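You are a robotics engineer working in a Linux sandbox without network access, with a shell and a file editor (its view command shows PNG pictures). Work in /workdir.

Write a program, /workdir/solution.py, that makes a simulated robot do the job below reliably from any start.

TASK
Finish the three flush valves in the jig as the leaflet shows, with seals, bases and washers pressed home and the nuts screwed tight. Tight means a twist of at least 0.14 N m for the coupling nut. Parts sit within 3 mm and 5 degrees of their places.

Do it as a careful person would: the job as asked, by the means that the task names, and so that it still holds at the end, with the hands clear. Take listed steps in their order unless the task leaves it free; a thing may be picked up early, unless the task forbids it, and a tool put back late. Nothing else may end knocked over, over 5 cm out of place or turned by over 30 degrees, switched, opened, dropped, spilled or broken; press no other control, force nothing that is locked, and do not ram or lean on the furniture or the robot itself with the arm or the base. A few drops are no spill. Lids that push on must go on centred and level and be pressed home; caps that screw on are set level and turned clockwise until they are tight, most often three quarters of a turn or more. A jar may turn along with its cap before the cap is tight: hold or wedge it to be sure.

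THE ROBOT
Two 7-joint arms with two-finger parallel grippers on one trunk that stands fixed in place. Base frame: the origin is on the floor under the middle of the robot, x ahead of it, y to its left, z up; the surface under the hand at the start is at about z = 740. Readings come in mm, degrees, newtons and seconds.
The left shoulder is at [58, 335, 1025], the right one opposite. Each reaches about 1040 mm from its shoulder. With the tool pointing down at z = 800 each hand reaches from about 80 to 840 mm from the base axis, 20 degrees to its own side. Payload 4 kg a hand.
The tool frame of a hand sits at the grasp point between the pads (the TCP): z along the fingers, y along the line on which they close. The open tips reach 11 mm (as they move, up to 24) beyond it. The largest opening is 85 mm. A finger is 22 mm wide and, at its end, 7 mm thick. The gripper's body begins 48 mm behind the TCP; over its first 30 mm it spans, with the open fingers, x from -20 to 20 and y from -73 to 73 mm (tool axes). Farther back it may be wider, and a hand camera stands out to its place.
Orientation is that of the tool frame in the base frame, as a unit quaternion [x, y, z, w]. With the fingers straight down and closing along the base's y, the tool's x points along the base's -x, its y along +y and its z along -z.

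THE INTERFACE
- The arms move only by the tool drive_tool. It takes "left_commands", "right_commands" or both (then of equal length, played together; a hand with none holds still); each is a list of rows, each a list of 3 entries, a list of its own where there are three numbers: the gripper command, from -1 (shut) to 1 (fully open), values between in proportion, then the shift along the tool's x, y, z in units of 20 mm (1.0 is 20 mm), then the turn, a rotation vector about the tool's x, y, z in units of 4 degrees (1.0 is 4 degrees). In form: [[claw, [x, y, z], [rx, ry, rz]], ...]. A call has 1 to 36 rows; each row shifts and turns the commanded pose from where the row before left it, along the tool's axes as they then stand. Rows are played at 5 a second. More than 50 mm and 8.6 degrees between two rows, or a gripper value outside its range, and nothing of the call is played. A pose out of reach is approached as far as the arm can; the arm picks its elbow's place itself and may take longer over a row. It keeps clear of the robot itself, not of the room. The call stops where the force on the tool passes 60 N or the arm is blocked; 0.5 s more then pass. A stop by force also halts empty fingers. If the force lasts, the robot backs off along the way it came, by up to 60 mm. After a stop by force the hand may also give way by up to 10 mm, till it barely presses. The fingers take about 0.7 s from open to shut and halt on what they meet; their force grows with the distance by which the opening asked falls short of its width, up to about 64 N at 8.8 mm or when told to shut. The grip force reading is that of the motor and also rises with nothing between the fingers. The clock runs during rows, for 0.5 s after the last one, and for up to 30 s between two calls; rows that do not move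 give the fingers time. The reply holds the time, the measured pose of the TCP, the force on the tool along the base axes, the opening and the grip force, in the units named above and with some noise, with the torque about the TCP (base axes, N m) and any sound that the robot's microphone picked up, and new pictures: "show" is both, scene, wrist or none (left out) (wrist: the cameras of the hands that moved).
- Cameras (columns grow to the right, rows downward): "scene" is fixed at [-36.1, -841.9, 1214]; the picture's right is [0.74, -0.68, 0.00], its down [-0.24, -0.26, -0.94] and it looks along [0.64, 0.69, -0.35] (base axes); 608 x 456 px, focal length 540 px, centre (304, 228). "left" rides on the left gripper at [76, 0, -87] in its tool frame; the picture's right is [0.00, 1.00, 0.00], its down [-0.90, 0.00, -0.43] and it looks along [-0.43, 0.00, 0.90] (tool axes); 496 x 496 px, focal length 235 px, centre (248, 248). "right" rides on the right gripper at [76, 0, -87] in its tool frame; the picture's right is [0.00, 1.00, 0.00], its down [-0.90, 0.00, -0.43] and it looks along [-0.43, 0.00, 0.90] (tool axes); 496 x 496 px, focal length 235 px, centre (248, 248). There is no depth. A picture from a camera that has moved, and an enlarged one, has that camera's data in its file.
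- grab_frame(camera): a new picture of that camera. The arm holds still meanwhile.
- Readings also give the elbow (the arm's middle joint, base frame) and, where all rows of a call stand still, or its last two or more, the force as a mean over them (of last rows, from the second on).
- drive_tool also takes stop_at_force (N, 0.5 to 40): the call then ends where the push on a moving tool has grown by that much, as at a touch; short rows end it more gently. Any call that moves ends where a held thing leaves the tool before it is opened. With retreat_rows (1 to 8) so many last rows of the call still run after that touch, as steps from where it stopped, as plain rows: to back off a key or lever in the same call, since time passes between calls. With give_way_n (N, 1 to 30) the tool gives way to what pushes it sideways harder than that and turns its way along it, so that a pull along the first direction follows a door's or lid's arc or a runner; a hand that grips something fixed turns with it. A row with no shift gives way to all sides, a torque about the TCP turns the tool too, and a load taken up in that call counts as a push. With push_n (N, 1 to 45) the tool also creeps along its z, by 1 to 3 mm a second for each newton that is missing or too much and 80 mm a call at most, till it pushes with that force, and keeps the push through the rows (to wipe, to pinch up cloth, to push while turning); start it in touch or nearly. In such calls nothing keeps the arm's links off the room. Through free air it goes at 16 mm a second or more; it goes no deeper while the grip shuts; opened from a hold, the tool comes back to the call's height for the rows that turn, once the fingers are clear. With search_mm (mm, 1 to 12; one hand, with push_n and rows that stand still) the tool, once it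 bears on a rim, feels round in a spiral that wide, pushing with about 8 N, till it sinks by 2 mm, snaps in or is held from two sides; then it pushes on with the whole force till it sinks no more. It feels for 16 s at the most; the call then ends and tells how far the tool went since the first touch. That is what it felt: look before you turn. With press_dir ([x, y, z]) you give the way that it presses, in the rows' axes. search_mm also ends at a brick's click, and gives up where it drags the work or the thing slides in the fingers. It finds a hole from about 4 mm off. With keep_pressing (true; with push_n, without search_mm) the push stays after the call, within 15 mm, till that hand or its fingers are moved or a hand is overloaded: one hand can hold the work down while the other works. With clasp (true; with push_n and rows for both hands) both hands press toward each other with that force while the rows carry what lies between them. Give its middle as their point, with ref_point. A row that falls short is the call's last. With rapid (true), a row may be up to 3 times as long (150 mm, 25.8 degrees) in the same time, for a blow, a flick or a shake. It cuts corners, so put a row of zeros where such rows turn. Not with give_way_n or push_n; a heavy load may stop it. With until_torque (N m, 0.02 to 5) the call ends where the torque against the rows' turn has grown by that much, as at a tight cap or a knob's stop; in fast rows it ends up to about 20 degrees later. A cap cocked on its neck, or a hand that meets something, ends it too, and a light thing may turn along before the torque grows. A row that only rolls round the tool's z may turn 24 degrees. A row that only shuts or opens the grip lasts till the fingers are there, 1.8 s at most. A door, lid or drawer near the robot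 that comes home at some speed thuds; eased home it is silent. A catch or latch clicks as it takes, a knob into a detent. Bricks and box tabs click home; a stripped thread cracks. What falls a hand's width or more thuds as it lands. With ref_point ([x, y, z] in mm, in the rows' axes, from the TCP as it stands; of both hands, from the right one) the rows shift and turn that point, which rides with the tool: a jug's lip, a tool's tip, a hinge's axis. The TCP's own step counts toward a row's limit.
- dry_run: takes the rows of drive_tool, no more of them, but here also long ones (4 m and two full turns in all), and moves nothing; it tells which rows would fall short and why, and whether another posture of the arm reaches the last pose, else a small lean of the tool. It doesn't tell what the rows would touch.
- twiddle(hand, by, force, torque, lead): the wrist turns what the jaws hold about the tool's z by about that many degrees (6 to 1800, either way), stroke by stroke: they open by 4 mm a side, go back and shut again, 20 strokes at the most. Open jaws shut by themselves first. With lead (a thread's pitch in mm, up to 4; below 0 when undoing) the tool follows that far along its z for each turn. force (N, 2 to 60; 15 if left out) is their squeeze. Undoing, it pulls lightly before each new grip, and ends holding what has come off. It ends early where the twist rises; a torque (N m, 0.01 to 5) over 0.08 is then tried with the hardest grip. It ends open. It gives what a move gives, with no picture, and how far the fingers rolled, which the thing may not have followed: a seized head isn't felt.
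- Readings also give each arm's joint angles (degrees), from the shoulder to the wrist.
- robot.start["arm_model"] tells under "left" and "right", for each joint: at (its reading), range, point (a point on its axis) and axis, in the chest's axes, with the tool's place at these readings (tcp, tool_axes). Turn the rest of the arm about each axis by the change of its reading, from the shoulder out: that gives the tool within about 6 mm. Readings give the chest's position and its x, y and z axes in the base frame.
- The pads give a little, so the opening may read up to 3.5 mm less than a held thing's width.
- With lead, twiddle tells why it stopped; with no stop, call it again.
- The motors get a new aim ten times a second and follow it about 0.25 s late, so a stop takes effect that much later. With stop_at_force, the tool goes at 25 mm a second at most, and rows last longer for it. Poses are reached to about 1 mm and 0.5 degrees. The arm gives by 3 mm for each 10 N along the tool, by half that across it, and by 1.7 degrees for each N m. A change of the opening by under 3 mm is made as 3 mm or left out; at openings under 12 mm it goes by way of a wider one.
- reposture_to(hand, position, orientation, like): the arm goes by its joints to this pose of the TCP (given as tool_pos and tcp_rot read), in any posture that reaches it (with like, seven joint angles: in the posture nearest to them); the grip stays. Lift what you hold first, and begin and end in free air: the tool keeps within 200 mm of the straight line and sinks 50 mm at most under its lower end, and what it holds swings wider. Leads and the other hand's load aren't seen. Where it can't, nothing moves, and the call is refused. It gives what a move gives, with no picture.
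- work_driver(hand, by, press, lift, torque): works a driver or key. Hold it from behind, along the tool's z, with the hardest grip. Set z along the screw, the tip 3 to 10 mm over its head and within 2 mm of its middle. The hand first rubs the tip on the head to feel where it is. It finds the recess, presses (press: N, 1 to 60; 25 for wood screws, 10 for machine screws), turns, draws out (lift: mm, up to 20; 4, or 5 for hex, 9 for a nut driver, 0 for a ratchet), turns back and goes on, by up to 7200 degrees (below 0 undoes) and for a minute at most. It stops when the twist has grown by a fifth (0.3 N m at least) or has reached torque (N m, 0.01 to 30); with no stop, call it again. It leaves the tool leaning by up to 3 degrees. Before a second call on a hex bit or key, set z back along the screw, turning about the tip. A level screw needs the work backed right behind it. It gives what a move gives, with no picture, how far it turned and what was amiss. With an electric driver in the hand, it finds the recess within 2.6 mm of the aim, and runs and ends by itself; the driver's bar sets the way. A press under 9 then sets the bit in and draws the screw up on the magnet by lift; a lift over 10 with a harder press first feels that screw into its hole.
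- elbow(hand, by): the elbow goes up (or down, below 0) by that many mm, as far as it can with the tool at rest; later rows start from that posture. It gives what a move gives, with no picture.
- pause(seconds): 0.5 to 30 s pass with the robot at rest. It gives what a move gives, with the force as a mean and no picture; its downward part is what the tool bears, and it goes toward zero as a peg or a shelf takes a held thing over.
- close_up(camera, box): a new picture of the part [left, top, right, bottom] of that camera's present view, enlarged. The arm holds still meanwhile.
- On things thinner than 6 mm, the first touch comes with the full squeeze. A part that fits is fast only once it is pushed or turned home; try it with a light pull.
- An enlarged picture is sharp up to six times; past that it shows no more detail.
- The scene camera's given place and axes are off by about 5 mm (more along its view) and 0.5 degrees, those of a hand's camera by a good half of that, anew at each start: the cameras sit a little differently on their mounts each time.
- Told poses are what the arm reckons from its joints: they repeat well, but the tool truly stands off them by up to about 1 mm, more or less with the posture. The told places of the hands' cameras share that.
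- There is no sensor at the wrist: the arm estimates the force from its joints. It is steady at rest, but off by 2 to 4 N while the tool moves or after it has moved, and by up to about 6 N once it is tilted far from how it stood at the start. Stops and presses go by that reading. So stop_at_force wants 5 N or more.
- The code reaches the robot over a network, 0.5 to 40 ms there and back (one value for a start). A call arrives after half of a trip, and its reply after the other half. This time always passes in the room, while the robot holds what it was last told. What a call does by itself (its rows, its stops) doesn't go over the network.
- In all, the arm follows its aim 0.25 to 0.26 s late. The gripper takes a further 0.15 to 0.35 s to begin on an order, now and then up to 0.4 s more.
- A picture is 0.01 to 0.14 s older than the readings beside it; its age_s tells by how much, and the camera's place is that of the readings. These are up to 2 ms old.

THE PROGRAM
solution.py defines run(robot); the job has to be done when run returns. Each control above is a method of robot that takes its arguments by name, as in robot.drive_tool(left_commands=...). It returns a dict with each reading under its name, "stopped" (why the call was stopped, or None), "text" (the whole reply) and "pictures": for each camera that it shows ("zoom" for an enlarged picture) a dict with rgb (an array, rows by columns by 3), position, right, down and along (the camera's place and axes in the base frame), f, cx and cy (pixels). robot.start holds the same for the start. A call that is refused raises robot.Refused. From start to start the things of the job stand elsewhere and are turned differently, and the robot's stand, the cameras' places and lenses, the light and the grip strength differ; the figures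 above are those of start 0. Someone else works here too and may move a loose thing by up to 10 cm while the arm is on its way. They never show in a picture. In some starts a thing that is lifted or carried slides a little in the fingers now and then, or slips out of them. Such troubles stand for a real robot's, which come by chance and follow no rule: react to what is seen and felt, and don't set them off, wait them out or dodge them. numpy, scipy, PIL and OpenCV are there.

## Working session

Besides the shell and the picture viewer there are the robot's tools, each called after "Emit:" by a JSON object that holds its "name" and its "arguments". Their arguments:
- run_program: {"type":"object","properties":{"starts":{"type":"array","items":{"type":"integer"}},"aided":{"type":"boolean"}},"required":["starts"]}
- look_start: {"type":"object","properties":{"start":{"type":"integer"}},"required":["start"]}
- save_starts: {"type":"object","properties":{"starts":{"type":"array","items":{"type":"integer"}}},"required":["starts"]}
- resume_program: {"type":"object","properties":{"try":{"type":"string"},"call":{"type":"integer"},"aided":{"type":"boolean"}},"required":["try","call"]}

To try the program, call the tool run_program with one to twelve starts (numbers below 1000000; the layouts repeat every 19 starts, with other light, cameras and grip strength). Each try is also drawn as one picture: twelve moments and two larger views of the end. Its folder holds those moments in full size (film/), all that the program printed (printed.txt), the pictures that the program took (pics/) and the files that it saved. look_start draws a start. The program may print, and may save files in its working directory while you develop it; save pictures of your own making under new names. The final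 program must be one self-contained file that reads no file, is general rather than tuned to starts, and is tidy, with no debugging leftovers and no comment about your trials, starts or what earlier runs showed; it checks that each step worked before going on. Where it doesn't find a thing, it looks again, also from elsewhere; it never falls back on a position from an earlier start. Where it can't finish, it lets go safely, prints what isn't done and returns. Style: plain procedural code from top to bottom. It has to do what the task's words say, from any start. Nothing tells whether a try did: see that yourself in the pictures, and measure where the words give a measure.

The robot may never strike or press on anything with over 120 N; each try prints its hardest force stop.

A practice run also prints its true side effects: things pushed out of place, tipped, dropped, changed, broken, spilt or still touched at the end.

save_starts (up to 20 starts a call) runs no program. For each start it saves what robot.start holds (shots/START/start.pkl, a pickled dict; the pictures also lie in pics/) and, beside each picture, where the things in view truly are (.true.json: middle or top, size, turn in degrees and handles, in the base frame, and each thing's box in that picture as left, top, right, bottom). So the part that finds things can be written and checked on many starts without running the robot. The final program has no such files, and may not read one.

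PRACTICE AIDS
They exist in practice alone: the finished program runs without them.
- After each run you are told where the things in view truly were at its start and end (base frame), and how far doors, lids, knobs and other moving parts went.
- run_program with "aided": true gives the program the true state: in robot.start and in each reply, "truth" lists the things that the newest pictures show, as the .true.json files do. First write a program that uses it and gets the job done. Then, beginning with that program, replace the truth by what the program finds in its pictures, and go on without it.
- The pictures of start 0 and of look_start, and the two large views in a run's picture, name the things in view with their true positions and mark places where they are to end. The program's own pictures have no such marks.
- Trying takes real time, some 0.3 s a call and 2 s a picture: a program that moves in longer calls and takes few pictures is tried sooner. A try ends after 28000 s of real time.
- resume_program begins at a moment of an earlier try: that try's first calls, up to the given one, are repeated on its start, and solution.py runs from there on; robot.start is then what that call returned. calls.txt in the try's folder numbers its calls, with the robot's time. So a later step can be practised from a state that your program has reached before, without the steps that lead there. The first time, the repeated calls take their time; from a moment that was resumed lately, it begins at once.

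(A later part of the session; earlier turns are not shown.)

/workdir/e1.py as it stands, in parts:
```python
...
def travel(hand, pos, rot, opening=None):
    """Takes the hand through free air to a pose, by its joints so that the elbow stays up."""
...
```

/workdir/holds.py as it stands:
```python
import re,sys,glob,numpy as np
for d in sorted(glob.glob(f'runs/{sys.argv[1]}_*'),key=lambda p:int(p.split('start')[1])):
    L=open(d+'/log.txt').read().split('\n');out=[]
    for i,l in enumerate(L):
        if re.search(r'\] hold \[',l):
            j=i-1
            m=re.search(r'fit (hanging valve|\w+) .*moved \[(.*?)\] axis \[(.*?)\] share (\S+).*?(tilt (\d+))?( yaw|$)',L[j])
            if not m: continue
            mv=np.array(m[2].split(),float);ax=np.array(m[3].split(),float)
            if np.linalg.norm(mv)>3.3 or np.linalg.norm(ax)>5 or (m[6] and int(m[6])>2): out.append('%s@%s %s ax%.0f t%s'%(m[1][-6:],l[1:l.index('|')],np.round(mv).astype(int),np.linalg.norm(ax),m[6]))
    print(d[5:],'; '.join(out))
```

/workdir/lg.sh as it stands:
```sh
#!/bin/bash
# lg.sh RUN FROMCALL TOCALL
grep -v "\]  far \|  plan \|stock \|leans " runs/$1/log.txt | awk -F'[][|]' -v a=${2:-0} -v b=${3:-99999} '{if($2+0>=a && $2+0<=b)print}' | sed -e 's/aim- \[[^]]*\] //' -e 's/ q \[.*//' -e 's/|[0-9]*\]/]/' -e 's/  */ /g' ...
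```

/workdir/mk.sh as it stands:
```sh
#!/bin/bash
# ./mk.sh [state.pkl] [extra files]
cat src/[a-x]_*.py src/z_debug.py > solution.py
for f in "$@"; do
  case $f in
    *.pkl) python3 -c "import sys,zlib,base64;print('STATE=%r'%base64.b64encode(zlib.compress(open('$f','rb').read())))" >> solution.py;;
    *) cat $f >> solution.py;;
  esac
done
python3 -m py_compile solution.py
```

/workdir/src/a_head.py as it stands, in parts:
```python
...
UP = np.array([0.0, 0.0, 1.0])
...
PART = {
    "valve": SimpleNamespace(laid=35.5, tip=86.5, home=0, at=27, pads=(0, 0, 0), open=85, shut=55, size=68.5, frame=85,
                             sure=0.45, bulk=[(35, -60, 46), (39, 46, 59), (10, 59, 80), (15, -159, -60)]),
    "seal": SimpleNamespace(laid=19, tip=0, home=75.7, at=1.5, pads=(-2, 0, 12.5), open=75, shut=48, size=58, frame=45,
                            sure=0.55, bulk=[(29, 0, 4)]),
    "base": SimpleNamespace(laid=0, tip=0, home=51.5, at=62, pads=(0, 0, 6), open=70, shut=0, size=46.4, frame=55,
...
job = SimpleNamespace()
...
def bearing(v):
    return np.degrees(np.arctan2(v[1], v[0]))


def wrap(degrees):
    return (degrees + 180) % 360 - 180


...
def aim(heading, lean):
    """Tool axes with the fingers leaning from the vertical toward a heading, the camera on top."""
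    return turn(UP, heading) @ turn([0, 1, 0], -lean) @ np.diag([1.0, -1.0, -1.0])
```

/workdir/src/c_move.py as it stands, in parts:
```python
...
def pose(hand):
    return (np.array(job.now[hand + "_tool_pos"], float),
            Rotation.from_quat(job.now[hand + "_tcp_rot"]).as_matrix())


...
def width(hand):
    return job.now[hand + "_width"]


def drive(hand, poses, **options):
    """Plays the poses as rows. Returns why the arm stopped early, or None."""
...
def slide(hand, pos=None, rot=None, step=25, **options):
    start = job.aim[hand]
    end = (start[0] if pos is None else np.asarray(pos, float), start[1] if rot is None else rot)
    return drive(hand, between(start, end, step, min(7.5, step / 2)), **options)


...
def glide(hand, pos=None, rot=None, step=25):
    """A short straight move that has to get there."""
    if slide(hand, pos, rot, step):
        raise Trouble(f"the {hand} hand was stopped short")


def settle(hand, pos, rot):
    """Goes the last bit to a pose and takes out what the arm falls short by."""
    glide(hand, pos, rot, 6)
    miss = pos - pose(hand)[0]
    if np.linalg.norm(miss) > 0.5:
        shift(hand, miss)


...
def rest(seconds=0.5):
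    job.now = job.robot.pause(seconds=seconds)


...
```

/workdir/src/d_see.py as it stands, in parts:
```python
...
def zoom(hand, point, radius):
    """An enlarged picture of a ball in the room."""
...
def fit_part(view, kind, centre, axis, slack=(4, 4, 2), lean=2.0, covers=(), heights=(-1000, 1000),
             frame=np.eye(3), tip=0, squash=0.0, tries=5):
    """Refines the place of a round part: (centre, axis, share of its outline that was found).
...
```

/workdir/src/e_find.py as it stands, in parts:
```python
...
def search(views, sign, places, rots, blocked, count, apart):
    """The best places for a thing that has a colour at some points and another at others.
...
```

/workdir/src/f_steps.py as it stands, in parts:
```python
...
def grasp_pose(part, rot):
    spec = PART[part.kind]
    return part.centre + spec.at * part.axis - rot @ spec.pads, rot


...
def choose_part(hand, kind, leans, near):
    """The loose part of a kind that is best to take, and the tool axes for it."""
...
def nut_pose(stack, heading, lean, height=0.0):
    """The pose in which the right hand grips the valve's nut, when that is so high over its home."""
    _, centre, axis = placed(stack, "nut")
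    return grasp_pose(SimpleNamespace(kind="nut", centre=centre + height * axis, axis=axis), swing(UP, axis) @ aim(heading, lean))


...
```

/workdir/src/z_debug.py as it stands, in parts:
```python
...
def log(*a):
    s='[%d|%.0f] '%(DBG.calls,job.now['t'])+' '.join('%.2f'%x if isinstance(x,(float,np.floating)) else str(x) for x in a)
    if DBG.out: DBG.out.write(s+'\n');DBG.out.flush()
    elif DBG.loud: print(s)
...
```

View /workdir/tmp/m.png

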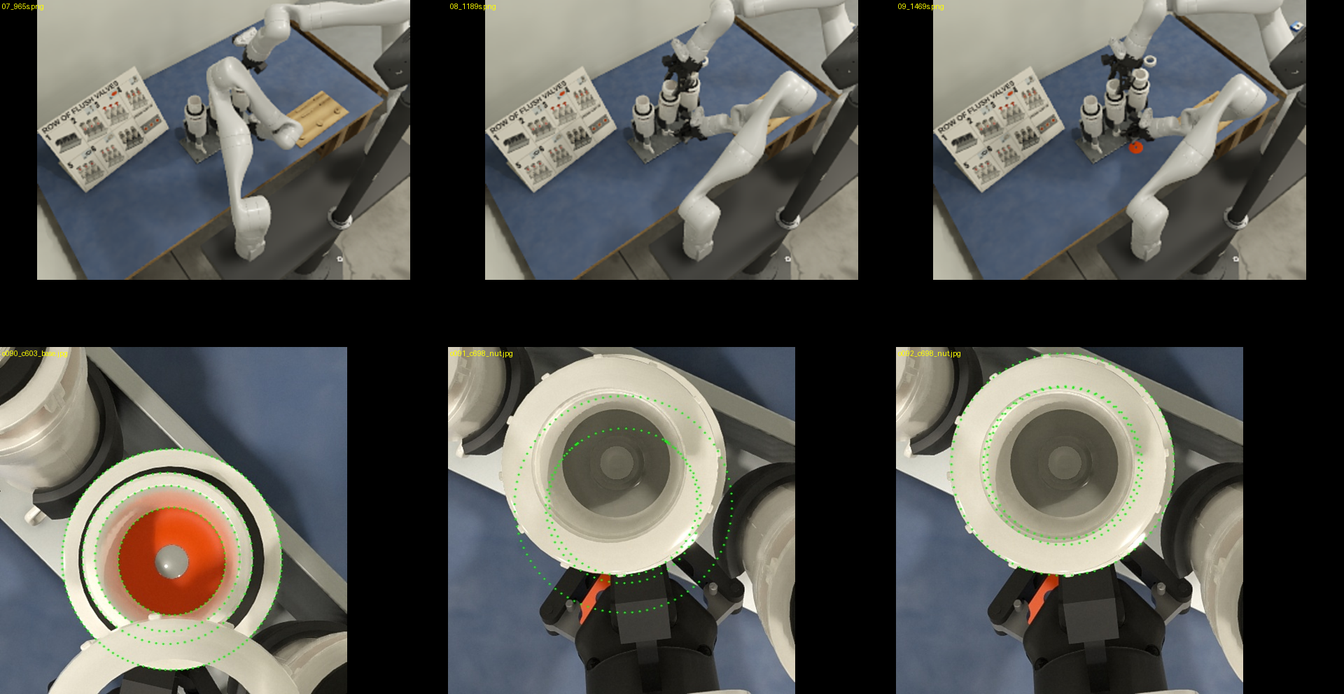

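```bash
cd /workdir && cat x_once.py; cat ed.py; python3 - <<'E'
import re,glob
for f in sorted(glob.glob('runs/03[68]_*/log.txt')):
    L=open(f).read().split('===== ')
    out=[]
    for b in L:
        if b.startswith('fit_nut'):
            hd=re.search(r'grip (?:0|55) l .*?hd (-?\d+)',b)
            t=re.findall(r'fit base .*axis \[\s*(\S+)\s+(\S+?)\s*\]',b)
            s=[float(x) for x in re.findall(r'stroke \S+ (\S+)',b)]
            out.append('%s hd%s t(%s) n%d mx%.2f mn%.2f'%(b.split()[1][0],hd and hd.group(1),','.join(t[-1]) if t else '',len(s),max(s[:9] or [0]),min(s or [0])))
    print(f.split('/')[1],' | '.join(out[:3]))
E
```

```text
def _attempt(step,*a): return step(*a)
def sub(f,a,b):
    f='/workdir/src/'+[x for x in __import__('os').listdir('/workdir/src') if x.startswith(f)][0]
    s=open(f).read(); assert s.count(a)==1,(f,a,s.count(a)); open(f,'w').write(s.replace(a,b))
def func(f,name,text):
    import re
    f='/workdir/src/'+[x for x in __import__('os').listdir('/workdir/src') if x.startswith(f)][0]
    s=open(f).read(); m=re.search(r'^def '+name+r'\(.*?(?=\n\n\n|\n*\Z)',s,re.S|re.M); assert m,name
    new=s[:m.start()]+text.strip('\n')+s[m.end():] if text.strip() else s[:m.start()].rstrip('\n')+s[m.end():]
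    open(f,'w').write(new)
036_start1 r hd-0 t(-0.1,-0.1) n13 mx0.05 mn-0.06 | m hd0 t(1.4,-0.4) n13 mx0.26 mn-0.02 | l hd-90 t(1.4,0.9) n13 mx0.10 mn-0.12
036_start10 r hd-0 t(-0.1,0.5) n13 mx0.20 mn-0.18 | m hd-0 t(0.3,0.3) n12 mx0.05 mn-0.07 | l hd-90 t(1.,1.) n12 mx0.18 mn-0.11
036_start11 r hd0 t(0.3,0.3) n12 mx0.10 mn-0.14 | m hd0 t(0.1,0.3) n13 mx0.08 mn-0.16 | l hd-100 t(0.9,-0.8) n13 mx0.13 mn-0.05
036_start12 r hd-0 t(0.8,0.) n12 mx0.13 mn-0.22 | m hd-0 t(0.1,-0.2) n15 mx0.09 mn-0.14 | l hd-100 t(0.8,-0.2) n12 mx0.09 mn-0.12
036_start14 r hd0 t(0.2,0.4) n12 mx0.12 mn-0.17 | m hd-0 t(0.3,0.6) n14 mx0.08 mn-0.12 | l hd-100 t(0.4,-0.9) n12 mx0.22 mn-0.27
036_start15 r hd-0 t(1.,0.1) n17 mx0.31 mn-0.28 | m hd0 t(2.2,-0.) n14 mx0.37 mn-0.18 | l hd-90 t(1.9,-1.3) n13 mx0.41 mn-0.15
036_start2 r hd0 t(0.8,-0.1) n13 mx0.07 mn-0.07 | m hd0 t(-0.1,0.1) n12 mx0.12 mn0.01 | l hd-90 t(0.4,-0.5) n14 mx0.09 mn-0.04
036_start3 r hd-0 t(0.3,0.) n12 mx0.13 mn-0.08 | m hd-0 t(0.1,-0.4) n13 mx0.14 mn-0.13 | l hd-90 t(-0.5,1.2) n13 mx0.15 mn-0.15
036_start4 
036_start5 r hd-0 t(0.3,-0.4) n12 mx0.07 mn-0.04 | m hd-0 t(0.3,0.1) n12 mx0.12 mn-0.13 | l hd-90 t(0.2,-0.9) n12 mx0.31 mn-0.07
036_start7 r hd-0 t(0.5,0.3) n15 mx0.12 mn-0.11 | m hd-0 t(-0.1,0.2) n12 mx0.08 mn-0.08 | l hd-90 t(0.7,0.4) n13 mx0.04 mn-0.15
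036_start8 r hd0 t(0.1,0.5) n14 mx0.05 mn-0.10 | m hd0 t(1.3,-0.1) n14 mx0.20 mn-0.11 | l hdNone t() n0 mx0.00 mn0.00
038_start13 r hd-0 t(0.2,-0.) n13 mx0.26 mn-0.38 | m hd0 t(-0.,-0.4) n15 mx0.18 mn-0.10 | l hd-90 t(0.9,-0.3) n14 mx0.21 mn-0.17
038_start16 r hd-0 t(1.5,-0.7) n12 mx0.08 mn-0.10 | m hd-0 t(0.4,-0.2) n12 mx0.16 mn-0.11 | l hd-90 t(0.2,-1.2) n14 mx0.16 mn-0.06
038_start17 r hd0 t(1.,0.4) n14 mx0.34 mn-0.17 | m hd-0 t(1.3,0.6) n13 mx0.11 mn-0.03 | l hd-90 t(1.,-0.) n12 mx0.16 mn-0.07
038_start18 r hd-0 t(1.6,0.6) n12 mx0.10 mn-0.15 | m hd0 t(0.3,0.3) n13 mx0.19 mn-0.08 | l hd-90 t(-0.1,0.3) n13 mx0.06 mn-0.05
038_start19 r hd-0 t(1.,0.3) n12 mx0.19 mn-0.20 | m hd-0 t(0.9,0.4) n18 mx0.23 mn-0.05 | l hd-90 t(0.3,0.1) n15 mx-0.01 mn-0.29
038_start23 r hd-0 t(1.5,-0.3) n12 mx0.21 mn-0.15 | m hd8 t(0.,0.1) n12 mx0.15 mn-0.13 | l hd-90 t(1.4,0.2) n21 mx0.15 mn-0.13
038_start25 r hd0 t(0.5,0.1) n12 mx0.04 mn-0.18 | m hd32 t(-2.8,-1.7) n13 mx0.16 mn-0.25 | l hd-89 t(0.1,-0.2) n15 mx0.30 mn-0.21
038_start27 r hd-0 t(0.6,0.1) n15 mx0.18 mn-0.13 | m hd0 t(0.8,-0.2) n12 mx0.13 mn-0.09 | l hd-90 t(0.5,-0.2) n13 mx0.10 mn-0.21
038_start28 r hd-0 t(0.8,0.4) n13 mx0.16 mn-0.10 | m hd32 t(-4.1,-2.5) n18 mx0.30 mn-0.21 | m hd32 t() n18 mx0.09 mn-0.05
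038_start40 r hd-0 t(0.1,0.) n13 mx0.12 mn-0.06 | m hd0 t(0.4,0.1) n12 mx0.13 mn-0.04 | l hd-90 t(1.5,-0.1) n15 mx0.12 mn-0.12
038_start41 r hd-0 t(0.,-0.) n12 mx0.07 mn-0.12 | m hd0 t(-0.3,-0.2) n13 mx0.07 mn-0.08 | l hd-90 t(0.7,0.) n12 mx0.05 mn-0.09
038_start42 r hdNone t() n0 mx0.00 mn0.00 | r hd0 t(0.5,0.2) n13 mx0.07 mn-0.08 | m hd8 t(0.,0.4) n13 mx0.03 mn-0.13
```

```bash
cd /workdir && cat > x1.py <<'E'
_stroke=stroke
def stroke(*a,**k):
    r=_stroke(*a,**k);n=job.now
    log('  F','shut' if width('right')<62 else 'open',n['right_ft_force'],np.round(n['right_torque'],2).tolist(),'L',n['left_ft_force'],'miss',job.aim['right'][0]-pose('right')[0],'nom-',nut_pose(a[0],a[1],a[2],a[3])[0]-pose('right')[0])
    return r
_fit_nut=fit_nut
def fit_nut(s):
    _fit_nut(s);raise SystemError
E
./mk.sh runs/038_start28/state_564.pkl x_once.py x1.py
```

```text
(no output)
```

Emit:
{"name": "resume_program", "arguments": {"try": "038_start28", "call": 564, "aided": true}}

```text
start 28: the program ran to its end; ended at 1206 s after 109 calls; force stops 0; side effects: none; picture: runs/039_start28/film.png
truly, at the start (base frame, mm): unsealed flush valve middle [449.0, 585.0, 776.0], turned -91.0 degrees; unsealed flush valve middle [461.0, 474.0, 776.0], turned -88.0 degrees; unsealed flush valve middle [473.0, 363.0, 776.0], turned -85.0 degrees; orange seal middle [287.0, -132.0, 761.0], turned -88.0 degrees; valve base middle [656.0, 59.0, 782.0], turned -107.0 degrees; rubber washer middle [377.0, -128.0, 759.0], turned -88.0 degrees; coupling nut middle [379.0, 10.0, 750.0], turned -27.0 degrees; orange seal middle [291.0, -240.0, 761.0], turned -88.0 degrees; valve base middle [661.0, -149.0, 782.0], turned 125.0 degrees; rubber washer middle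 [381.0, -236.0, 759.0], turned -88.0 degrees; coupling nut middle [544.0, -94.0, 750.0], turned -63.0 degrees; orange seal middle [295.0, -347.0, 761.0], turned -88.0 degrees; valve base middle [523.0, -331.0, 782.0], turned -22.0 degrees; rubber washer middle [385.0, -344.0, 759.0], turned -88.0 degrees; coupling nut middle [747.0, -252.0, 750.0], turned 6.0 degrees; unsealed valve stem middle [461.0, 362.0, 775.0], slid to -0.0 (shut 0.0, open -32.0)
truly, at the end (base frame, mm): unsealed flush valve middle [500.0, 235.0, 909.0], turned 177.0 degrees; unsealed flush valve middle [499.0, 130.0, 910.0], turned -153.0 degrees; unsealed flush valve middle [500.0, 25.0, 909.0], turned 178.0 degrees; orange seal middle [499.0, 236.0, 987.0], turned -5.0 degrees; valve base middle [498.0, 236.0, 1003.0], turned -123.0 degrees; rubber washer middle [498.0, 236.0, 999.0], turned -170.0 degrees; coupling nut middle [499.0, 26.0, 1042.0], turned -13.0 degrees; orange seal middle [495.0, 129.0, 987.0], turned 86.0 degrees; valve base middle [494.0, 129.0, 1003.0], turned 141.0 degrees; rubber washer middle [495.0, 129.0, 999.0], turned -156.0 degrees; coupling nut middle [492.0, 129.0, 1042.0], turned -59.0 degrees; valve base middle [500.0, 26.0, 1003.0], turned -36.0 degrees; rubber washer middle [500.0, 26.0, 999.0], turned -162.0 degrees; coupling nut middle [747.0, -252.0, 750.0], turned 6.0 degrees; unsealed valve stem middle [500.0, 25.0, 896.0], slid to -0.3 (shut 0.0, open -32.0); unsealed valve stem middle [500.0, 130.0, 897.0], slid to -0.0 (shut 0.0, open -32.0)
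truly, parts that move: unsealed valve stem slides from 0 (shut) to -32 (open) mm: -0 at the start, -32 to 0.7 on the way, -0 at the end
CRASH SystemError() fit_nut
steps done 14 real 1517 s
```

```bash
cd /workdir && ./lg.sh 039_start28 596 775 170 | grep -v "F open"
```

```text
[599] travel r [453.2 85.4 1092.5] hd 45 ln 24 F [1.3, -0.9, -1.3] w 57.70 ff 60.50
[601] fit nut [456.4 89.7 1068.2] moved [0.7 0.6 0.1] axis [-1.2 -1.3] share 0.79 o2 TRUTH err [-1.8 0.5 -0.8] tilt 0 yaw -38.0
[601] hold [-0.2 -0.8 12.3] lean 22.5 roll 0.2
[602] fit base [490.7 126.1 960.5] moved [-7.4 -4.6 0.6] axis [-0.5 0.2] share 0.69 o3 TRUTH err [-1.7 1.3 -1.] tilt 5 yaw 162.0
[602] fit base [492.2 127. 961.1] moved [-0.6 -0.6 0.5] axis [-4. -1.9] share 0.96 o4 TRUTH err [-2.8 0.7 -0.5] tilt 5 yaw 162.0
[602] fit base [492.2 127. 961.1] moved [0.6 0.1 0.1] axis [-4. -1.9] share 0.96 o5 TRUTH err [-2.8 0.7 -0.5] tilt 5 yaw 162.0
[607] >> drive_tool stopped in row 7 (right hand): touch F [2.0, -1.1, -0.5] 
[607] lower 5.7 r [484. 120.9 1062.8] hd 45 ln 27 F [2.0, -1.1, -0.5] w 57.70 ff 59.70
[607] strokes (np.int64(75), np.int64(-25))
[608] F shut [2.5, 3.1, 2.7] [0.45, 0.08, 0.04] L [-1.5, -3.1, 1.7] miss [0. 0. 0.] nom- [1.5 -0.6 -1.3]
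[609] stroke 70.21 0.03 5.61 [480. 124.8 1059.9] 4.90
[612] F shut [1.5, 1.4, 3.4] [0.54, -0.2, -0.1] L [-1.6, -2.8, 1.9] miss [0. 0. 0.] nom- [0.5 -2.1 -1.9]
[613] stroke 170.24 0.18 5.05 [480.8 126.6 1059.3] 4.90
[616] F shut [1.9, 2.4, 2.8] [0.07, -0.04, -0.09] L [-3.1, -1.9, 1.2] miss [0. 0. 0.] nom- [-0.8 -0.3 -1.7]
[617] stroke 270.29 0.01 4.50 [482.2 125.3 1060.2] 4.90
[620] F shut [2.3, 3.0, 2.3] [-0.02, -0.12, -0.07] L [-1.4, -2.3, 2.8] miss [0. 0. 0.] nom- [-0.5 0.2 -1.7]
[621] stroke 370.37 0.17 3.94 [481.9 125.3 1058.9] 4.90
[624] F shut [3.3, 3.0, 3.2] [0.47, 0.17, -0.08] L [-2.9, -3.1, 2.2] miss [0. 0. 0.] nom- [-0.5 -0.6 -2.]
[625] stroke 470.19 0.07 3.39 [482.5 125. 1059.8] 4.90
[628] F shut [3.3, 2.3, 0.3] [0.14, -0.11, -0.11] L [-3.1, -3.6, 3.7] miss [0. 0. 0.] nom- [-0.1 -0.7 -0.6]
[629] stroke 569.76 -0.16 2.83 [482. 124.9 1057.9] 4.90
[632] F shut [2.1, 1.7, 2.6] [0.18, -0.07, 0.04] L [-1.4, -2.7, 2.0] miss [0. 0. 0.] nom- [0.2 -1.1 -1.4]
[633] stroke 669.65 0.11 2.28 [481.7 125.9 1057.7] 4.90
[636] F shut [1.9, 1.3, 3.8] [0.49, -0.08, 0.0] L [-1.2, -2.0, 1.9] miss [0. 0. 0.] nom- [0.1 -1.5 -2.6]
[637] stroke 769.33 0.12 1.73 [481.6 127. 1059.6] 4.90
[640] F shut [1.7, 1.4, -0.7] [0.41, 0.02, 0.02] L [-2.3, -4.0, 3.5] miss [0. 0. 0.] nom- [-0.1 -1.1 -0.2]
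[641] stroke 869.12 0.09 1.17 [481.1 125.6 1056.1] 4.90
[644] F shut [1.3, 1.3, 1.7] [0.51, -0.34, -0.09] L [-1.8, -1.7, 3.3] miss [0. 0. 0.] nom- [-0.6 -0.5 -1.9]
[645] stroke 969.04 -0.15 0.62 [482.7 124.8 1056.] 4.90
[648] F shut [2.8, 0.8, 2.2] [0.34, 0.03, 0.12] L [-1.9, -3.0, 2.9] miss [0. 0. 0.] nom- [0.2 -1.1 -2.3]
[649] stroke 1068.38 0.24 0.06 [482.4 125.6 1055.7] 4.90
[652] >> drive_tool stopped in row 5 (right hand): the torque grew by the amount asked F [0.5, 0.8, 0.8] 
[652] F shut [0.5, 0.8, 0.8] [0.13, 0.1, -0.14] L [-0.9, -2.3, 1.2] miss [0. 0. 0.] nom- [1. -0.8 -2.]
[654] stroke 1087.76 0.19 0 [480.4 126.2 1057.] 5.20
[657] >> drive_tool stopped in row 3 (right hand): the torque grew by the amount asked F [0.0, -1.6, -0.4] 
[657] F shut [0.0, -1.6, -0.4] [0.34, 0.3, -0.07] L [-0.9, -2.2, 1.9] miss [0. 0. 0.] nom- [-2. 4.5 -1.2]
[659] stroke 1095.77 0.15 0 [483.7 121.2 1057.] 5.20
[662] >> drive_tool stopped in row 3 (right hand): the torque grew by the amount asked F [1.5, -1.2, -1.2] 
[662] F shut [1.5, -1.2, -1.2] [0.5, 0.1, 0.01] L [-2.3, -1.3, 2.1] miss [0. 0. 0.] nom- [-3.8 5.9 -1.5]
[664] stroke 1102.44 0.31 0 [484.2 120.2 1057.2] 5.20
[667] >> drive_tool stopped in row 3 (right hand): the torque grew by the amount asked F [0.1, -0.2, -0.6] 
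[667] F shut [0.1, -0.2, -0.6] [0.15, -0.01, -0.02] L [-2.6, -0.9, 2.8] miss [0. 0. 0.] nom- [1.1 0.2 -1.]
[669] stroke 1109.27 0.31 0 [480.8 124.5 1056.6] 5.20
[671] grip 45 l [457.5 106.6 781.7] hd 28 ln 48 F [-1.4, -1.8, 2.4] w 44.70 ff 0.10
```

```bash
cd /workdir && grep -h ">>" runs/03[5-9]_*/log.txt | sed -e 's/^[^>]*>> //' -e 's/ F \[.*//' -e 's/[0-9.]\+/N/g' | cut -c1-170 | sort | uniq -c | sort -rn | head -40; grep -l "pop\|thud\|crack" runs/0[23]*/log.txt; python3 holds.py 038
```

```text
   1148 drive_tool stops so far: N
    416 drive_tool head pan, tilt: [-N, N]
    333 drive_tool stopped in row N (right hand): the force on the tool changed by as much as was asked; the commanded pose now lies on the row's line, as far along as the tool g
    325 reposture_to stops so far: N F  
    201 drive_tool heard: snap
    163 reposture_to head pan, tilt: [-N, N] F  
    163 pause stops so far: N F  
    116 drive_tool stopped in row N (right hand): the torque grew by the amount asked
     88 drive_tool stopped in row N (left hand): the force on the tool changed by as much as was asked; the commanded pose now lies on the row's line, as far along as the tool go
     87 pause head pan, tilt: [-N, N] F  
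     34 drive_tool stops so far: N | stopped in row N (right hand): the force on the tool changed by as much as was asked; the commanded pose now lies on the row's line, as far a
     31 drive_tool stopped in row N (right hand): the held thing left the tool
     30 drive_tool stops so far: N | stopped in row N (right hand): the torque grew by the amount asked
     19 drive_tool heard: snap | stops so far: N
     17 drive_tool head pan, tilt: [-N, N] | stopped in row N (right hand): the force on the tool changed by as much as was asked; the commanded pose now lies on the row's line, 
      9 drive_tool head pan, tilt: [-N, N] | heard: snap
      5 drive_tool head pan, tilt: [-N, N] | stopped in row N (right hand): the torque grew by the amount asked
      4 drive_tool the right forearm leant on something, up to N N
      3 drive_tool stops so far: N | stopped in row N (right hand): the held thing left the tool
      3 drive_tool head pan, tilt: [-N, N] | stopped in row N (right hand): the held thing left the tool
      3 drive_tool head pan, tilt: [-N, N] | stopped in row N (left hand): the force on the tool changed by as much as was asked; the commanded pose now lies on the row's line, a
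      2 drive_tool stops so far: N | stopped in row N (left hand): the force on the tool changed by as much as was asked; the commanded pose now lies on the row's line, as far al
      2 drive_tool heard: snap | stops so far: N | stopped in row N (right hand): the arm was blocked
      1 reposture_to heard: thud F  
      1 reposture_to heard: pop F  
      1 drive_tool the left upper arm leant on something, up to N N
      1 drive_tool stops so far: N | stopped in row N (left hand): the arm was blocked
      1 drive_tool heard: thud, thud
      1 drive_tool heard: snap | stopped in row N (right hand): the force on the tool changed by as much as was asked; the commanded pose now lies on the row's line, as far along
      1 drive_tool heard: pop
runs/031_start1/log.txt
runs/036_start10/log.txt
runs/037_start10/log.txt
runs/038_start28/log.txt
038_start13 
038_start16 
038_start17 
038_start18 washer@395 [-1  0 -5] ax0 t0; nut@592 [-1  1 -1] ax2 t5
038_start19 
038_start23 
038_start25 seal@187 [2 1 0] ax3 t3; seal@222 [1 0 0] ax4 t4
038_start27 seal@152 [1 0 0] ax2 t3; seal@185 [2 0 0] ax3 t3
038_start28 
038_start40 base@329 [ 0  0 -3] ax0 t0
038_start41 washer@424 [-2 -2  2] ax1 t1
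038_start42 seal@188 [0 1 0] ax3 t3
```

```bash
cd /workdir && for s in 17 40 25; do echo "--- $s"; n=$(grep "TROUBLE the \(washer\|right\)" runs/038_start$s/log.txt | head -1 | sed 's/^\[\([0-9]*\).*/\1/'); ./lg.sh 038_start$s $((n-14)) $((n+22)) 170; done
```

```text
--- 17
[350] travel r [429.7 -231. 818.4] hd 80 ln 25 F [-0.3, 1.3, -0.3] w 78.00 ff 0.00
[352] fit washer [429.9 -228.7 755.2] moved [0.4 1.6 -0.8] axis [0. -0.] share 0.99 o56 TRUTH err [-0.1 0.3 -0.8] tilt 0 yaw -92.0
[356] grip 56 r [429. -229.9 773.4] hd 80 ln 25 F [-1.6, 1.4, 1.1] w 54.80 ff 1.70
[362] travel r [495.3 108.5 1085.5] hd 25 ln 25 F [-2.2, -1.7, 0.1] w 56.70 ff 0.10
[364] fit washer [495.8 108.3 1078.3] moved [-0.9 -0.4 11.] axis [0.3 -0.2] share 0.12 o57 TRUTH err [65.8 338.3 322.3] tilt 0 yaw -91.0
[364] fit washer [495.4 107.6 1077.3] moved [-1.3 -1.1 10.] axis [0.8 -0.3] share 0.11 o58 TRUTH err [65.4 337.6 321.3] tilt 0 yaw -91.0
[364] fit washer [496.9 109.4 1098.6] moved [0.2 0.6 31.3] axis [2.9 1.5] share 0.20 o59 TRUTH err [67. 339.4 342.6] tilt 0 yaw -91.0
[364] TROUBLE the washer cannot be made out in the right hand
[365] grip 78 r [495.2 108.7 1085.6] hd 25 ln 25 F [-2.4, -1.5, 0.1] w 78.80 ff 0.10
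[366] ===== fit_push left valve washer real 977 cpu 87
[369] travel r [395.4 -429.5 964.6] hd 72 ln 30 F [0.0, 1.4, -2.3] w 78.80 ff 0.00
[372] travel r [425.3 -338.2 818.6] hd 72 ln 25 F [-0.3, 0.5, 0.0] w 78.80 ff 0.10
[374] fit washer [426. -336.3 755.] moved [0.6 1.1 -1.] axis [0. -0.] share 0.98 o60 TRUTH err [-0. 0.7 -1.] tilt 0 yaw -92.0
[377] grip 56 r [425.4 -336.5 772.3] hd 72 ln 25 F [-1.1, 1.0, 0.5] w 63.70 ff 39.50
[383] travel r [496.3 108.3 1084.2] hd 25 ln 25 F [0.1, 0.5, -0.3] w 63.70 ff 34.60
[385] fit washer [496.9 108.4 1067.8] moved [0.2 0.2 0.7] axis [0.2 -0.3] share 0.94 o61 TRUTH err [0.9 0.4 -2.2] tilt 0 yaw -139.0
[385] hold [-5.2 0.4 12.5] lean 25.1 roll 0.0
[386] fit base [550.3 134.5 959.6] moved [-0.3 0.4 -0.6] axis [1.1 0.1] share 0.74 o62 TRUTH err [1.1 0.6 -1.9] tilt 1 yaw -103.0
[386] fit base [550.3 134.5 959.6] moved [-0.7 -0.2 0.] axis [1.1 0.1] share 0.75 o63 TRUTH err [1.1 0.6 -1.9] tilt 1 yaw -103.0
[386] fit base [550.3 134.5 959.6] moved [-0.7 -0.2 0.] axis [1.1 0.1] share 0.75 o64 TRUTH err [1.1 0.6 -1.9] tilt 1 yaw -103.0
--- 40
[352] travel r [484.8 -173.3 818.1] hd 72 ln 25 F [0.4, -0.6, 0.5] w 78.10 ff 0.20
[354] fit washer [485.5 -172.1 755.8] moved [0.1 0.9 -0.2] axis [0. -0.] share 0.98 o55 TRUTH err [-0.5 -0.1 -0.2] tilt 0 yaw -92.0
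[358] grip 56 r [485.3 -173.3 774.6] hd 71 ln 25 F [0.9, -1.3, -0.7] w 54.80 ff 1.70
[363] travel r [542.5 107.8 1087.1] hd 25 ln 25 F [-0.1, 0.4, -1.0] w 57.70 ff 0.00
[365] fit washer [541.3 106.7 1079.9] moved [-2.4 -1.6 11.3] axis [-0.3 -0.1] share 0.15 o56 TRUTH err [55.3 278.7 323.9] tilt 0 yaw -95.0
[365] fit washer [541.2 106.5 1079.2] moved [-2.5 -1.8 10.7] axis [1.3 -0.5] share 0.15 o57 TRUTH err [55.3 278.5 323.2] tilt 0 yaw -95.0
[365] fit washer [542.6 108.2 1100.7] moved [-1.1 -0.2 32.1] axis [2.4 -1.1] share 0.22 o58 TRUTH err [56.7 280.1 344.6] tilt 0 yaw -95.0
[365] TROUBLE the washer cannot be made out in the right hand
[366] grip 78 r [542.6 107.6 1087.2] hd 25 ln 25 F [-0.1, 0.2, -1.1] w 78.80 ff 0.10
[367] ===== fit_push left valve washer real 955 cpu 88
[370] travel r [450. -372.5 964.4] hd 72 ln 30 F [-0.9, 0.2, 2.3] w 78.80 ff 0.00
[373] travel r [480.7 -281.2 818.7] hd 72 ln 25 F [-1.0, -2.0, 1.9] w 78.80 ff 0.00
[375] fit washer [480.8 -279.9 756.] moved [-0.1 0.6 -0.] axis [-0. -0.] share 0.98 o59 TRUTH err [-1.2 0.1 -0.] tilt 0 yaw -92.0
[379] grip 56 r [480.7 -280.7 773.9] hd 72 ln 25 F [-0.3, -0.3, 1.0] w 57.40 ff 0.70
[385] travel r [543.3 108.3 1086.1] hd 25 ln 25 F [-0.2, 0.2, 0.0] w 57.40 ff 0.80
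[387] fit washer [543.9 108.9 1067.8] moved [-0. -0.1 -0.2] axis [-0.5 0.6] share 0.97 o60 TRUTH err [-0.1 -0.1 -0.2] tilt 0 yaw -139.0
[387] hold [-5.7 -0.2 14.1] lean 25.1 roll -0.5
--- 25
[388] >> pause stops so far: 1 F 
[389] fit washer [551.3 235.7 995.6] moved [-0.4 -0.5 -0.3] axis [0.3 0.1] share 1.00 o63 TRUTH err [1.3 0.7 -0.4] tilt 0 yaw -121.0
[389] ===== fit_push middle valve washer real 1009 cpu 78
[390] >> reposture_to stops so far: 1 F 
[391] >> reposture_to stops so far: 1 F 
[392] >> reposture_to stops so far: 1 F 
[392] travel r [427.2 -305.9 963.9] hd 82 ln 30 F [-0.5, -2.3, 1.7] w 78.00 ff 0.10
[393] >> pause stops so far: 1 F 
[395] >> reposture_to stops so far: 1 F 
[395] travel r [440.6 -211.4 818.5] hd 82 ln 25 F [-0.7, -3.6, 1.8] w 78.00 ff 0.10
[396] >> pause stops so far: 1 F 
[397] fit washer [441.1 -209.3 755.9] moved [0.2 0.7 -0.1] axis [-0. -0.] share 0.99 o64 TRUTH err [1.1 0.7 -0.1] tilt 0 yaw -90.0
[398] >> drive_tool stops so far: 1 F [0.0, -2.2, 2.5] 
[399] >> drive_tool stops so far: 1 F [-0.9, -2.9, 3.3] 
[400] >> drive_tool stops so far: 1 F [-0.2, -3.4, 3.4] 
[401] >> drive_tool stops so far: 1 F [-0.2, -4.1, 4.1] 
[401] grip 56 r [440.5 -209.4 774.7] hd 82 ln 25 F [-0.2, -4.1, 4.1] w 58.00 ff 3.00
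[402] >> drive_tool stops so far: 1 | stopped in row 1 (right hand): the held thing left the tool F [-0.7, -3.9, 2.3] 
[402] TROUBLE the right hand was stopped short
[402] ===== fit_push middle valve washer real 1030 cpu 80
[403] >> reposture_to stops so far: 1 F 
[404] >> reposture_to stops so far: 1 F 
[405] >> reposture_to stops so far: 1 F 
[406] >> reposture_to stops so far: 1 F 
[406] travel r [493.2 106.2 1087.2] hd 25 ln 26 F [-0.6, -2.6, 4.9] w 57.10 ff 0.50
[407] >> pause stops so far: 1 F 
[408] fit washer [494.3 106.6 1069.] moved [0.5 0.8 -0.1] axis [-1.3 -0.4] share 1.00 o65 TRUTH err [1.3 0.6 -0.] tilt 1 yaw -145.0
[408] hold [-5.8 0. 14.8] lean 24.4 roll 0.6
[409] fit base [550.9 130.6 960.6] moved [1.4 -0.1 -1.2] axis [0. 0.1] share 0.82 o66 TRUTH err [1. 0.7 -0.9] tilt 0 yaw -76.0
[409] fit base [550.9 130.6 960.6] moved [0. -0.1 -0.] axis [0. 0.1] share 0.82 o67 TRUTH err [1. 0.7 -0.9] tilt 0 yaw -76.0
[409] fit base [550.9 130.6 960.6] moved [0. -0.1 0.] axis [0. 0.1] share 0.82 o68 TRUTH err [1. 0.7 -0.9] tilt 0 yaw -76.0
[410] >> drive_tool stops so far: 1 F [0.2, -3.3, 1.5] 
[411] >> drive_tool stops so far: 1 F [0.5, -2.5, 2.8] 
[412] >> pause stops so far: 1 F 
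[413] >> drive_tool stops so far: 1 | stopped in row 5 (right hand): touch F [-0.1, -1.4, 2.6] 
[414] >> drive_tool stops so far: 1 | stopped in row 18 (right hand): touch F [0.2, -2.5, 2.6] 
[414] lower 2.3 r [550.3 130.2 1016.8] hd 25 ln 24 F [0.2, -2.5, 2.6] w 62.80 ff 27.20
[414] press False r [550.3 130.2 1016.8] hd 25 ln 24 F [0.2, -2.5, 2.6] w 62.80 ff 27.20
[415] >> drive_tool stops so far: 1 F [0.5, -1.6, 2.3] 
[415] grip 78 r [549.6 129.5 1016.9] hd 25 ln 24 F [0.5, -1.6, 2.3] w 78.00 ff 0.20
[416] >> drive_tool stops so far: 1 F [1.1, -2.2, 1.3] 
[417] >> drive_tool stops so far: 1 F [1.4, -2.5, 1.4] 
[417] grip 50 r [550.9 130.5 1042.6] hd 24 ln 24 F [1.4, -2.5, 1.4] w 49.90 ff 0.10
[418] >> drive_tool stops so far: 1 F [0.2, -1.9, 4.0] 
[419] >> drive_tool stops so far: 1 | stopped in row 6 (right hand): touch F [-0.8, -1.7, 4.3] 
[420] >> drive_tool stops so far: 1 F [1.0, -1.4, 14.8] 15
[421] >> drive_tool stops so far: 1 F [0.3, -2.4, 21.2] 21
[422] >> drive_tool heard: snap | stops so far: 1 F [0.7, -3.1, 27.5] 27
[423] >> drive_tool stops so far: 1 F [0.5, -1.0, 12.3] 
[424] >> drive_tool stops so far: 1 F [0.9, -1.3, 7.9] 
```

```bash
cd /workdir && python3 - <<'E'
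import re,glob,collections
C=collections.defaultdict(list)
for f in sorted(glob.glob('runs/03[568]_*/log.txt')):
    L=open(f).read().split('===== ')
    for b in L:
        if b.startswith('fit_push') and 'washer' in b.split('\n')[0]:
            g=re.search(r'grip 5\d r .* w (\S+) ff (\S+)',b)
            if not g or 'plan' not in b[:g.start()]: continue
            t=re.search(r'travel r .* w (\S+) ff (\S+)',b[g.end():])
            tr=re.search(r'TROUBLE (.*)',b)
            C[f.split('/')[1]].append('%s/%s>%s/%s%s'%(g.group(1)[:-1],g.group(2)[:-1],t and t.group(1)[:-1],t and t.group(2)[:-1],' !'+tr.group(1)[4:22] if tr else ''))
for k,v in C.items(): print(k[2:],' | '.join(v))
E
grep -h "thud" -B6 -A3 runs/036_start10/log.txt | cut -c1-170 | head -30
```

```text
5_start0 58.1/1.9>58.1/0.5 | 57.1/1.5>57.1/1.0 !washer does not go | 57.1/1.7>57.1/1.9
5_start9 57.4/1.3>57.4/0.8 !washer does not go | 57.8/1.2>57.8/0.5 | 57.8/1.4>57.8/1.2 !washer does not go
6_start1 57.9/1.0>57.9/0.5 | 57.3/0.8>57.3/0.2 | 57.3/0.8>57.3/1.0
6_start10 57.2/0.9>56.8/0.1 !washer cannot be m | 57.6/1.4>57.2/0.0 !washer cannot be m | 57.2/0.8>57.2/0.4 | 56.8/1.1>56.8/1.4 | 57.2/0.7>57.2/0.9
6_start11 57.2/0.9>57.2/1.1 | 57.6/1.5>57.2/0.8 | 57.6/1.5>57.6/0.9
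6_start12 56.5/1.1>56.5/0.6 !washer does not go | 57.2/1.3>57.2/0.7 | 57.6/0.9>57.6/0.9
6_start14 54.7/1.7>None/None !washer is no longe | 57.4/1.1>57.4/0.9 | 57.8/0.5>57.8/0.4 | 57.8/1.7>57.4/1.0
6_start15 57.1/1.0>57.1/1.0 | 57.1/1.5>57.1/1.4 | 57.1/1.0>57.1/1.1
6_start2 57.6/1.6>57.6/0.7 | 57.3/0.7>57.3/0.6 | 57.3/1.2>57.3/1.0
6_start3 58.0/1.0>58.0/0.7 | 57.5/0.9>57.5/0.1 !washer does not go | 62.8/21.2>64.0/28.9
6_start5 63.6/30.2>64.0/31.2 | 57.2/1.2>57.2/1.0 | 57.6/1.4>57.6/1.3
6_start7 57.7/0.6>57.7/1.0 | 57.7/2.0>57.4/1.1 | 57.4/1.0>57.4/1.1
6_start8 58.0/1.0>58.0/1.3 | 57.6/1.8>57.6/1.1 | 57.6/1.3>57.2/0.4
8_start13 57.3/1.6>57.3/1.0 | 57.3/0.9>57.5/1.3 | 56.8/1.1>56.8/1.5
8_start16 57.2/0.7>57.2/0.7 | 57.7/1.4>57.2/0.8 | 57.7/1.7>57.7/0.8
8_start17 54.8/1.7>56.7/0.1 !washer cannot be m | 63.7/39.5>63.7/34.6 | 57.2/0.9>57.2/0.9 | 57.2/1.4>57.2/0.7
8_start18 64.0/36.7>64.0/36.9 | 57.3/1.2>56.9/1.5 | 57.3/1.5>57.3/1.0
8_start19 57.4/1.1>56.6/1.0 | 57.4/1.5>56.6/1.0 | 57.4/1.5>57.4/0.7
8_start23 57.2/1.2>57.2/0.9 | 57.6/0.8>57.6/1.0 | 55.7/1.5>55.2/1.1
8_start25 56.9/0.6>56.9/0.9 | 58.0/3.0>None/None !right hand was sto | 57.1/0.8>57.1/1.0
8_start27 57.2/0.7>57.2/0.3 | 57.6/1.4>57.6/0.6 | 57.6/1.4>57.6/0.3
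8_start28 57.1/1.6>57.1/1.1 | 54.8/1.5>54.8/1.7 | 64.1/41.1>64.1/41.6
8_start40 54.8/1.7>57.7/0.0 !washer cannot be m | 57.4/0.7>57.4/0.8 | 57.4/0.8>57.4/0.8 | 57.4/1.1>57.0/0.8
8_start41 57.4/1.5>57.4/1.5 | 57.8/1.1>57.8/0.7 | 63.5/27.8>63.5/27.5
8_start42 57.8/1.5>57.8/0.9 | 56.8/1.6>56.8/1.1 | 56.1/1.6>56.1/1.6
[360|638]   plan washer 3 -2 hd 96
[360|638]   plan washer 4 -3 hd 104
[360|638]   plan washer 5 -2 hd 72
[361|642] travel r [ 384.9 -215.1  818.6] hd 104 ln 25 aim- [0. 0. 0.] F [0.6, -0.8, -0.3] w 78.00 ff 0.00 q [-16, 33, -19, 122, -25, 33, 125]
[363|643] fit washer [ 384.  -210.9  755.8] moved [-0.   0.9 -0.2] axis [-0.  0.] share 0.97 o61 TRUTH err [-2.   0.1 -0.2] tilt 0 yaw -92.0
[366|648] grip 57 r [ 385.  -214.8  774. ] hd 104 ln 25 aim- [-0.1  0.5 -0.6] F [-0.2, -0.8, 2.9] w 57.20 ff 0.90 q [-16, 40, -20, 123, -25, 26, 127]
[370|653]    >> reposture_to heard: thud F  
[372|662] travel r [ 440.7  105.6 1086.7] hd 25 ln 25 aim- [0. 0. 0.] F [0.1, 0.2, 2.2] w 56.80 ff 0.10 q [42, 22, -19, 77, 24, 61, -42]
[374|664] fit washer [ 437.9  104.5 1067.5] moved [-6.6 -2.9 -1.5] axis [-7.1 -1.4] share 0.10 o62 TRUTH err [ 54.5 315.5 311.4] tilt 0 yaw -90.0
[374|664] fit washer [ 437.9  105.1 1063.1] moved [-6.6 -2.3 -5.9] axis [-9.  -4.1] share 0.13 o63 TRUTH err [ 54.4 315.9 307. ] tilt 0 yaw -90.0
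```

```bash
cd /workdir && python3 - <<'E'
import re,glob,collections
import numpy as np
R=[]
for f in sorted(glob.glob('runs/03[568]_*/log.txt')):
    L=open(f).read().split('===== ')
    for b in L:
        if b.startswith('fit_push') and 'washer' in b.split('\n')[0]:
            g=re.search(r'grip 5\d r \[(.*?)\] hd (\S+) ln (\S+) .* w (\S+) ff (\S+)',b)
            if not g or 'plan' not in b[:g.start()]: continue
            w=re.findall(r'fit washer \[(.*?)\] .*TRUTH err \[(.*?)\] tilt \S+ yaw (\S+)',b[:g.start()])[-1]
            p=np.array(g.group(1).split(),float);c=np.array(w[0].split(),float);e=np.array(w[1].split(),float)
            h=float(g.group(2));u=np.array([np.cos(np.radians(h)),np.sin(np.radians(h)),0]);v=np.array([-u[1],u[0],0])
            d=p-(c-e)
            R.append((float(g.group(4)),float(g.group(5)),(h-float(w[2])+90)%180-90,float(g.group(3)),d@u,d@v,d[2],f.split('/')[1]))
R.sort()
for r in R[:7]+R[-9:]: print('w %.1f ff %.1f rel %.0f ln %.0f fwd %.1f side %.1f z %.1f %s'%r)
M=np.array([r[:7] for r in R[7:-9]]);print(np.round(np.percentile(M,[5,25,50,75,95],axis=0),1))
print(collections.Counter(np.round(M[:,2]/8)*8))
E
```

```text
w 54.7 ff 1.7 rel 8 ln 25 fwd -2.8 side 0.6 z 18.1 036_start14
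w 54.8 ff 1.5 rel 16 ln 25 fwd 0.9 side 1.1 z 17.9 038_start28
w 54.8 ff 1.7 rel -17 ln 25 fwd -1.5 side 0.2 z 18.6 038_start40
w 54.8 ff 1.7 rel -8 ln 25 fwd -1.1 side 0.8 z 17.4 038_start17
w 55.7 ff 1.5 rel -16 ln 25 fwd -0.9 side -0.5 z 18.8 038_start23
w 56.1 ff 1.6 rel -16 ln 25 fwd 0.8 side 0.5 z 17.6 038_start42
w 56.5 ff 1.1 rel 16 ln 25 fwd -5.0 side -1.0 z 17.9 036_start12
w 58.0 ff 1.0 rel 16 ln 25 fwd -4.0 side -0.5 z 17.9 036_start3
w 58.0 ff 3.0 rel -8 ln 25 fwd 0.7 side -0.4 z 18.7 038_start25
w 58.1 ff 1.9 rel -16 ln 30 fwd -5.4 side -0.3 z 18.3 035_start0
w 62.8 ff 21.2 rel 0 ln 25 fwd -4.8 side 0.2 z 16.2 036_start3
w 63.5 ff 27.8 rel 0 ln 25 fwd -1.0 side -0.7 z 17.6 038_start41
w 63.6 ff 30.2 rel -1 ln 25 fwd -4.5 side -2.3 z 18.1 036_start5
w 63.7 ff 39.5 rel -16 ln 25 fwd 0.3 side 0.7 z 16.3 038_start17
w 64.0 ff 36.7 rel 0 ln 25 fwd -0.4 side 0.5 z 17.7 038_start18
w 64.1 ff 41.1 rel 0 ln 25 fwd -0.3 side 1.2 z 17.8 038_start28
[[ 56.9   0.7 -17.   25.   -4.6  -1.7  17.2]
 [ 57.2   0.9 -16.   25.   -3.6  -0.9  17.6]
 [ 57.4   1.2 -16.   25.   -2.8  -0.2  18. ]
 [ 57.6   1.5  -8.   25.   -1.    0.5  18.3]
 [ 57.8   1.7  16.   25.    0.4   1.7  18.7]]
Counter({np.float64(-16.0): 45, np.float64(16.0): 8, np.float64(8.0): 5, np.float64(-8.0): 5, np.float64(0.0): 1})
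```

```bash
cd /workdir && grep "===== fit_push left valve washer" runs/038_start{41,13}/log.txt; cat > x2.py <<'E'
def fit_push(stack,kind):
    hand='right';spec=PART[kind]
    part,rot=choose_part(hand,kind,{25:0},stack.centre)
    b=bearing(job.bars[:,0]);b=min((wrap(b),wrap(b+180)),key=lambda x:abs(x-90))
    log('bars',b)
    for rel,dz in [(0,0),(0,0),(-16,0),(-16,-1.5),(0,0.8),(-2,0),(2,0),(-4,0),(4,0),(-8,0),(-11,0),(-15,0),(-22.5,0),(-30,0),(0,0),(0,-1),(-8,-1.5)]:
        rot=aim(b+rel,25)
        pos=grasp_pose(part,rot)[0]
        if np.linalg.norm(pose(hand)[0]-pos)>80: travel(hand,pos+45*UP,rot,78)
        else: glide(hand,pos+45*UP,rot)
        rest()
        view=zoom(hand,part.centre,53)
        part.centre,_,s=fit_part(view,kind,part.centre,UP,(7,7,1),0.2)
        pos=grasp_pose(part,rot)[0]+dz*UP
        settle(hand,pos+25*UP,rot);slide(hand,pos,rot,5,stop_at_force=9)
        _g(hand,56.5);w1=width(hand),job.now['right_finger_force'];rest()
        log('TEST rel',rel,'dz',dz,w1,width(hand),job.now['right_finger_force'],pose(hand)[0]-pos)
        _g(hand,78)
    raise SystemError
def _g(hand,o):
    job.opening[hand]=o;drive(hand,[job.aim[hand]])
E
ls runs/038_start41/state_*|tr '\n' ' '
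```

```text
runs/038_start41/log.txt:[326|583] ===== fit_push left valve washer real 866 cpu 78
runs/038_start13/log.txt:[340|590] ===== fit_push left valve washer real 893 cpu 77
runs/038_start41/state_103.pkl runs/038_start41/state_137.pkl runs/038_start41/state_167.pkl runs/038_start41/state_201.pkl runs/038_start41/state_230.pkl runs/038_start41/state_263.pkl runs/038_start41/state_295.pkl runs/038_start41/state_326.pkl runs/038_start41/state_33.pkl runs/038_start41/state_366.pkl runs/038_start41/state_405.pkl runs/038_start41/state_444.pkl runs/038_start41/state_533.pkl runs/038_start41/state_539.pkl runs/038_start41/state_634.pkl runs/038_start41/state_652.pkl runs/038_start41/state_69.pkl runs/038_start41/state_743.pkl 
```

```bash
cd /workdir && ./mk.sh runs/038_start41/state_326.pkl x_once.py x2.py
```

```text
(no output)
```

Emit:
{"name": "resume_program", "arguments": {"try": "038_start41", "call": 326, "aided": true}}

```text
start 41: the program ran to its end; ended at 752 s after 154 calls; force stops 0; side effects: none; picture: runs/040_start41/film.png
truly, at the start (base frame, mm): unsealed flush valve middle [449.0, 485.0, 776.0], turned -91.0 degrees; unsealed flush valve middle [461.0, 374.0, 776.0], turned -88.0 degrees; unsealed flush valve middle [473.0, 263.0, 776.0], turned -85.0 degrees; orange seal middle [296.0, -160.0, 761.0], turned -93.0 degrees; valve base middle [620.0, -61.0, 782.0], turned 29.0 degrees; rubber washer middle [386.0, -165.0, 759.0], turned -93.0 degrees; coupling nut middle [324.0, -16.0, 750.0], turned 51.0 degrees; orange seal middle [291.0, -268.0, 761.0], turned -93.0 degrees; valve base middle [620.0, -222.0, 782.0], turned 22.0 degrees; rubber washer middle [381.0, -272.0, 759.0], turned -93.0 degrees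; coupling nut middle [509.0, -203.0, 750.0], turned 75.0 degrees; orange seal middle [285.0, -376.0, 761.0], turned -93.0 degrees; valve base middle [662.0, -362.0, 782.0], turned -34.0 degrees; rubber washer middle [375.0, -380.0, 759.0], turned -93.0 degrees; coupling nut middle [535.0, -400.0, 750.0], turned 104.0 degrees; unsealed valve stem middle [461.0, 262.0, 775.0], slid to -0.0 (shut 0.0, open -32.0)
truly, at the end (base frame, mm): unsealed flush valve middle [500.0, 135.0, 909.0], turned -179.0 degrees; unsealed flush valve middle [500.0, 30.0, 909.0], turned -179.0 degrees; unsealed flush valve middle [500.0, -75.0, 909.0], turned 178.0 degrees; orange seal middle [500.0, 134.0, 987.0], turned 2.0 degrees; valve base middle [500.0, 134.0, 1003.0], turned -76.0 degrees; rubber washer middle [374.0, -166.0, 759.0], turned -91.0 degrees; coupling nut middle [324.0, -16.0, 750.0], turned 51.0 degrees; orange seal middle [500.0, 30.0, 987.0], turned 53.0 degrees; valve base middle [501.0, 30.0, 1003.0], turned 29.0 degrees; rubber washer middle [374.0, -269.0, 759.0], turned -91.0 degrees; coupling nut middle [509.0, -203.0, 750.0], turned 75.0 degrees; valve base middle [501.0, -75.0, 1003.0], turned -29.0 degrees; rubber washer middle [372.0, -377.0, 759.0], turned -91.0 degrees; coupling nut middle [535.0, -400.0, 750.0], turned 104.0 degrees; seal board middle [329.0, -269.0, 752.0], turned -91.0 degrees; unsealed valve stem middle [499.0, -75.0, 897.0], slid to -0.3 (shut 0.0, open -32.0)
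truly, parts that move: unsealed valve stem slides from 0 (shut) to -32 (open) mm: -0 at the start, -32 to -0 on the way, -0.3 at the end
CRASH SystemError() fit_push
steps done 9 real 624 s
```

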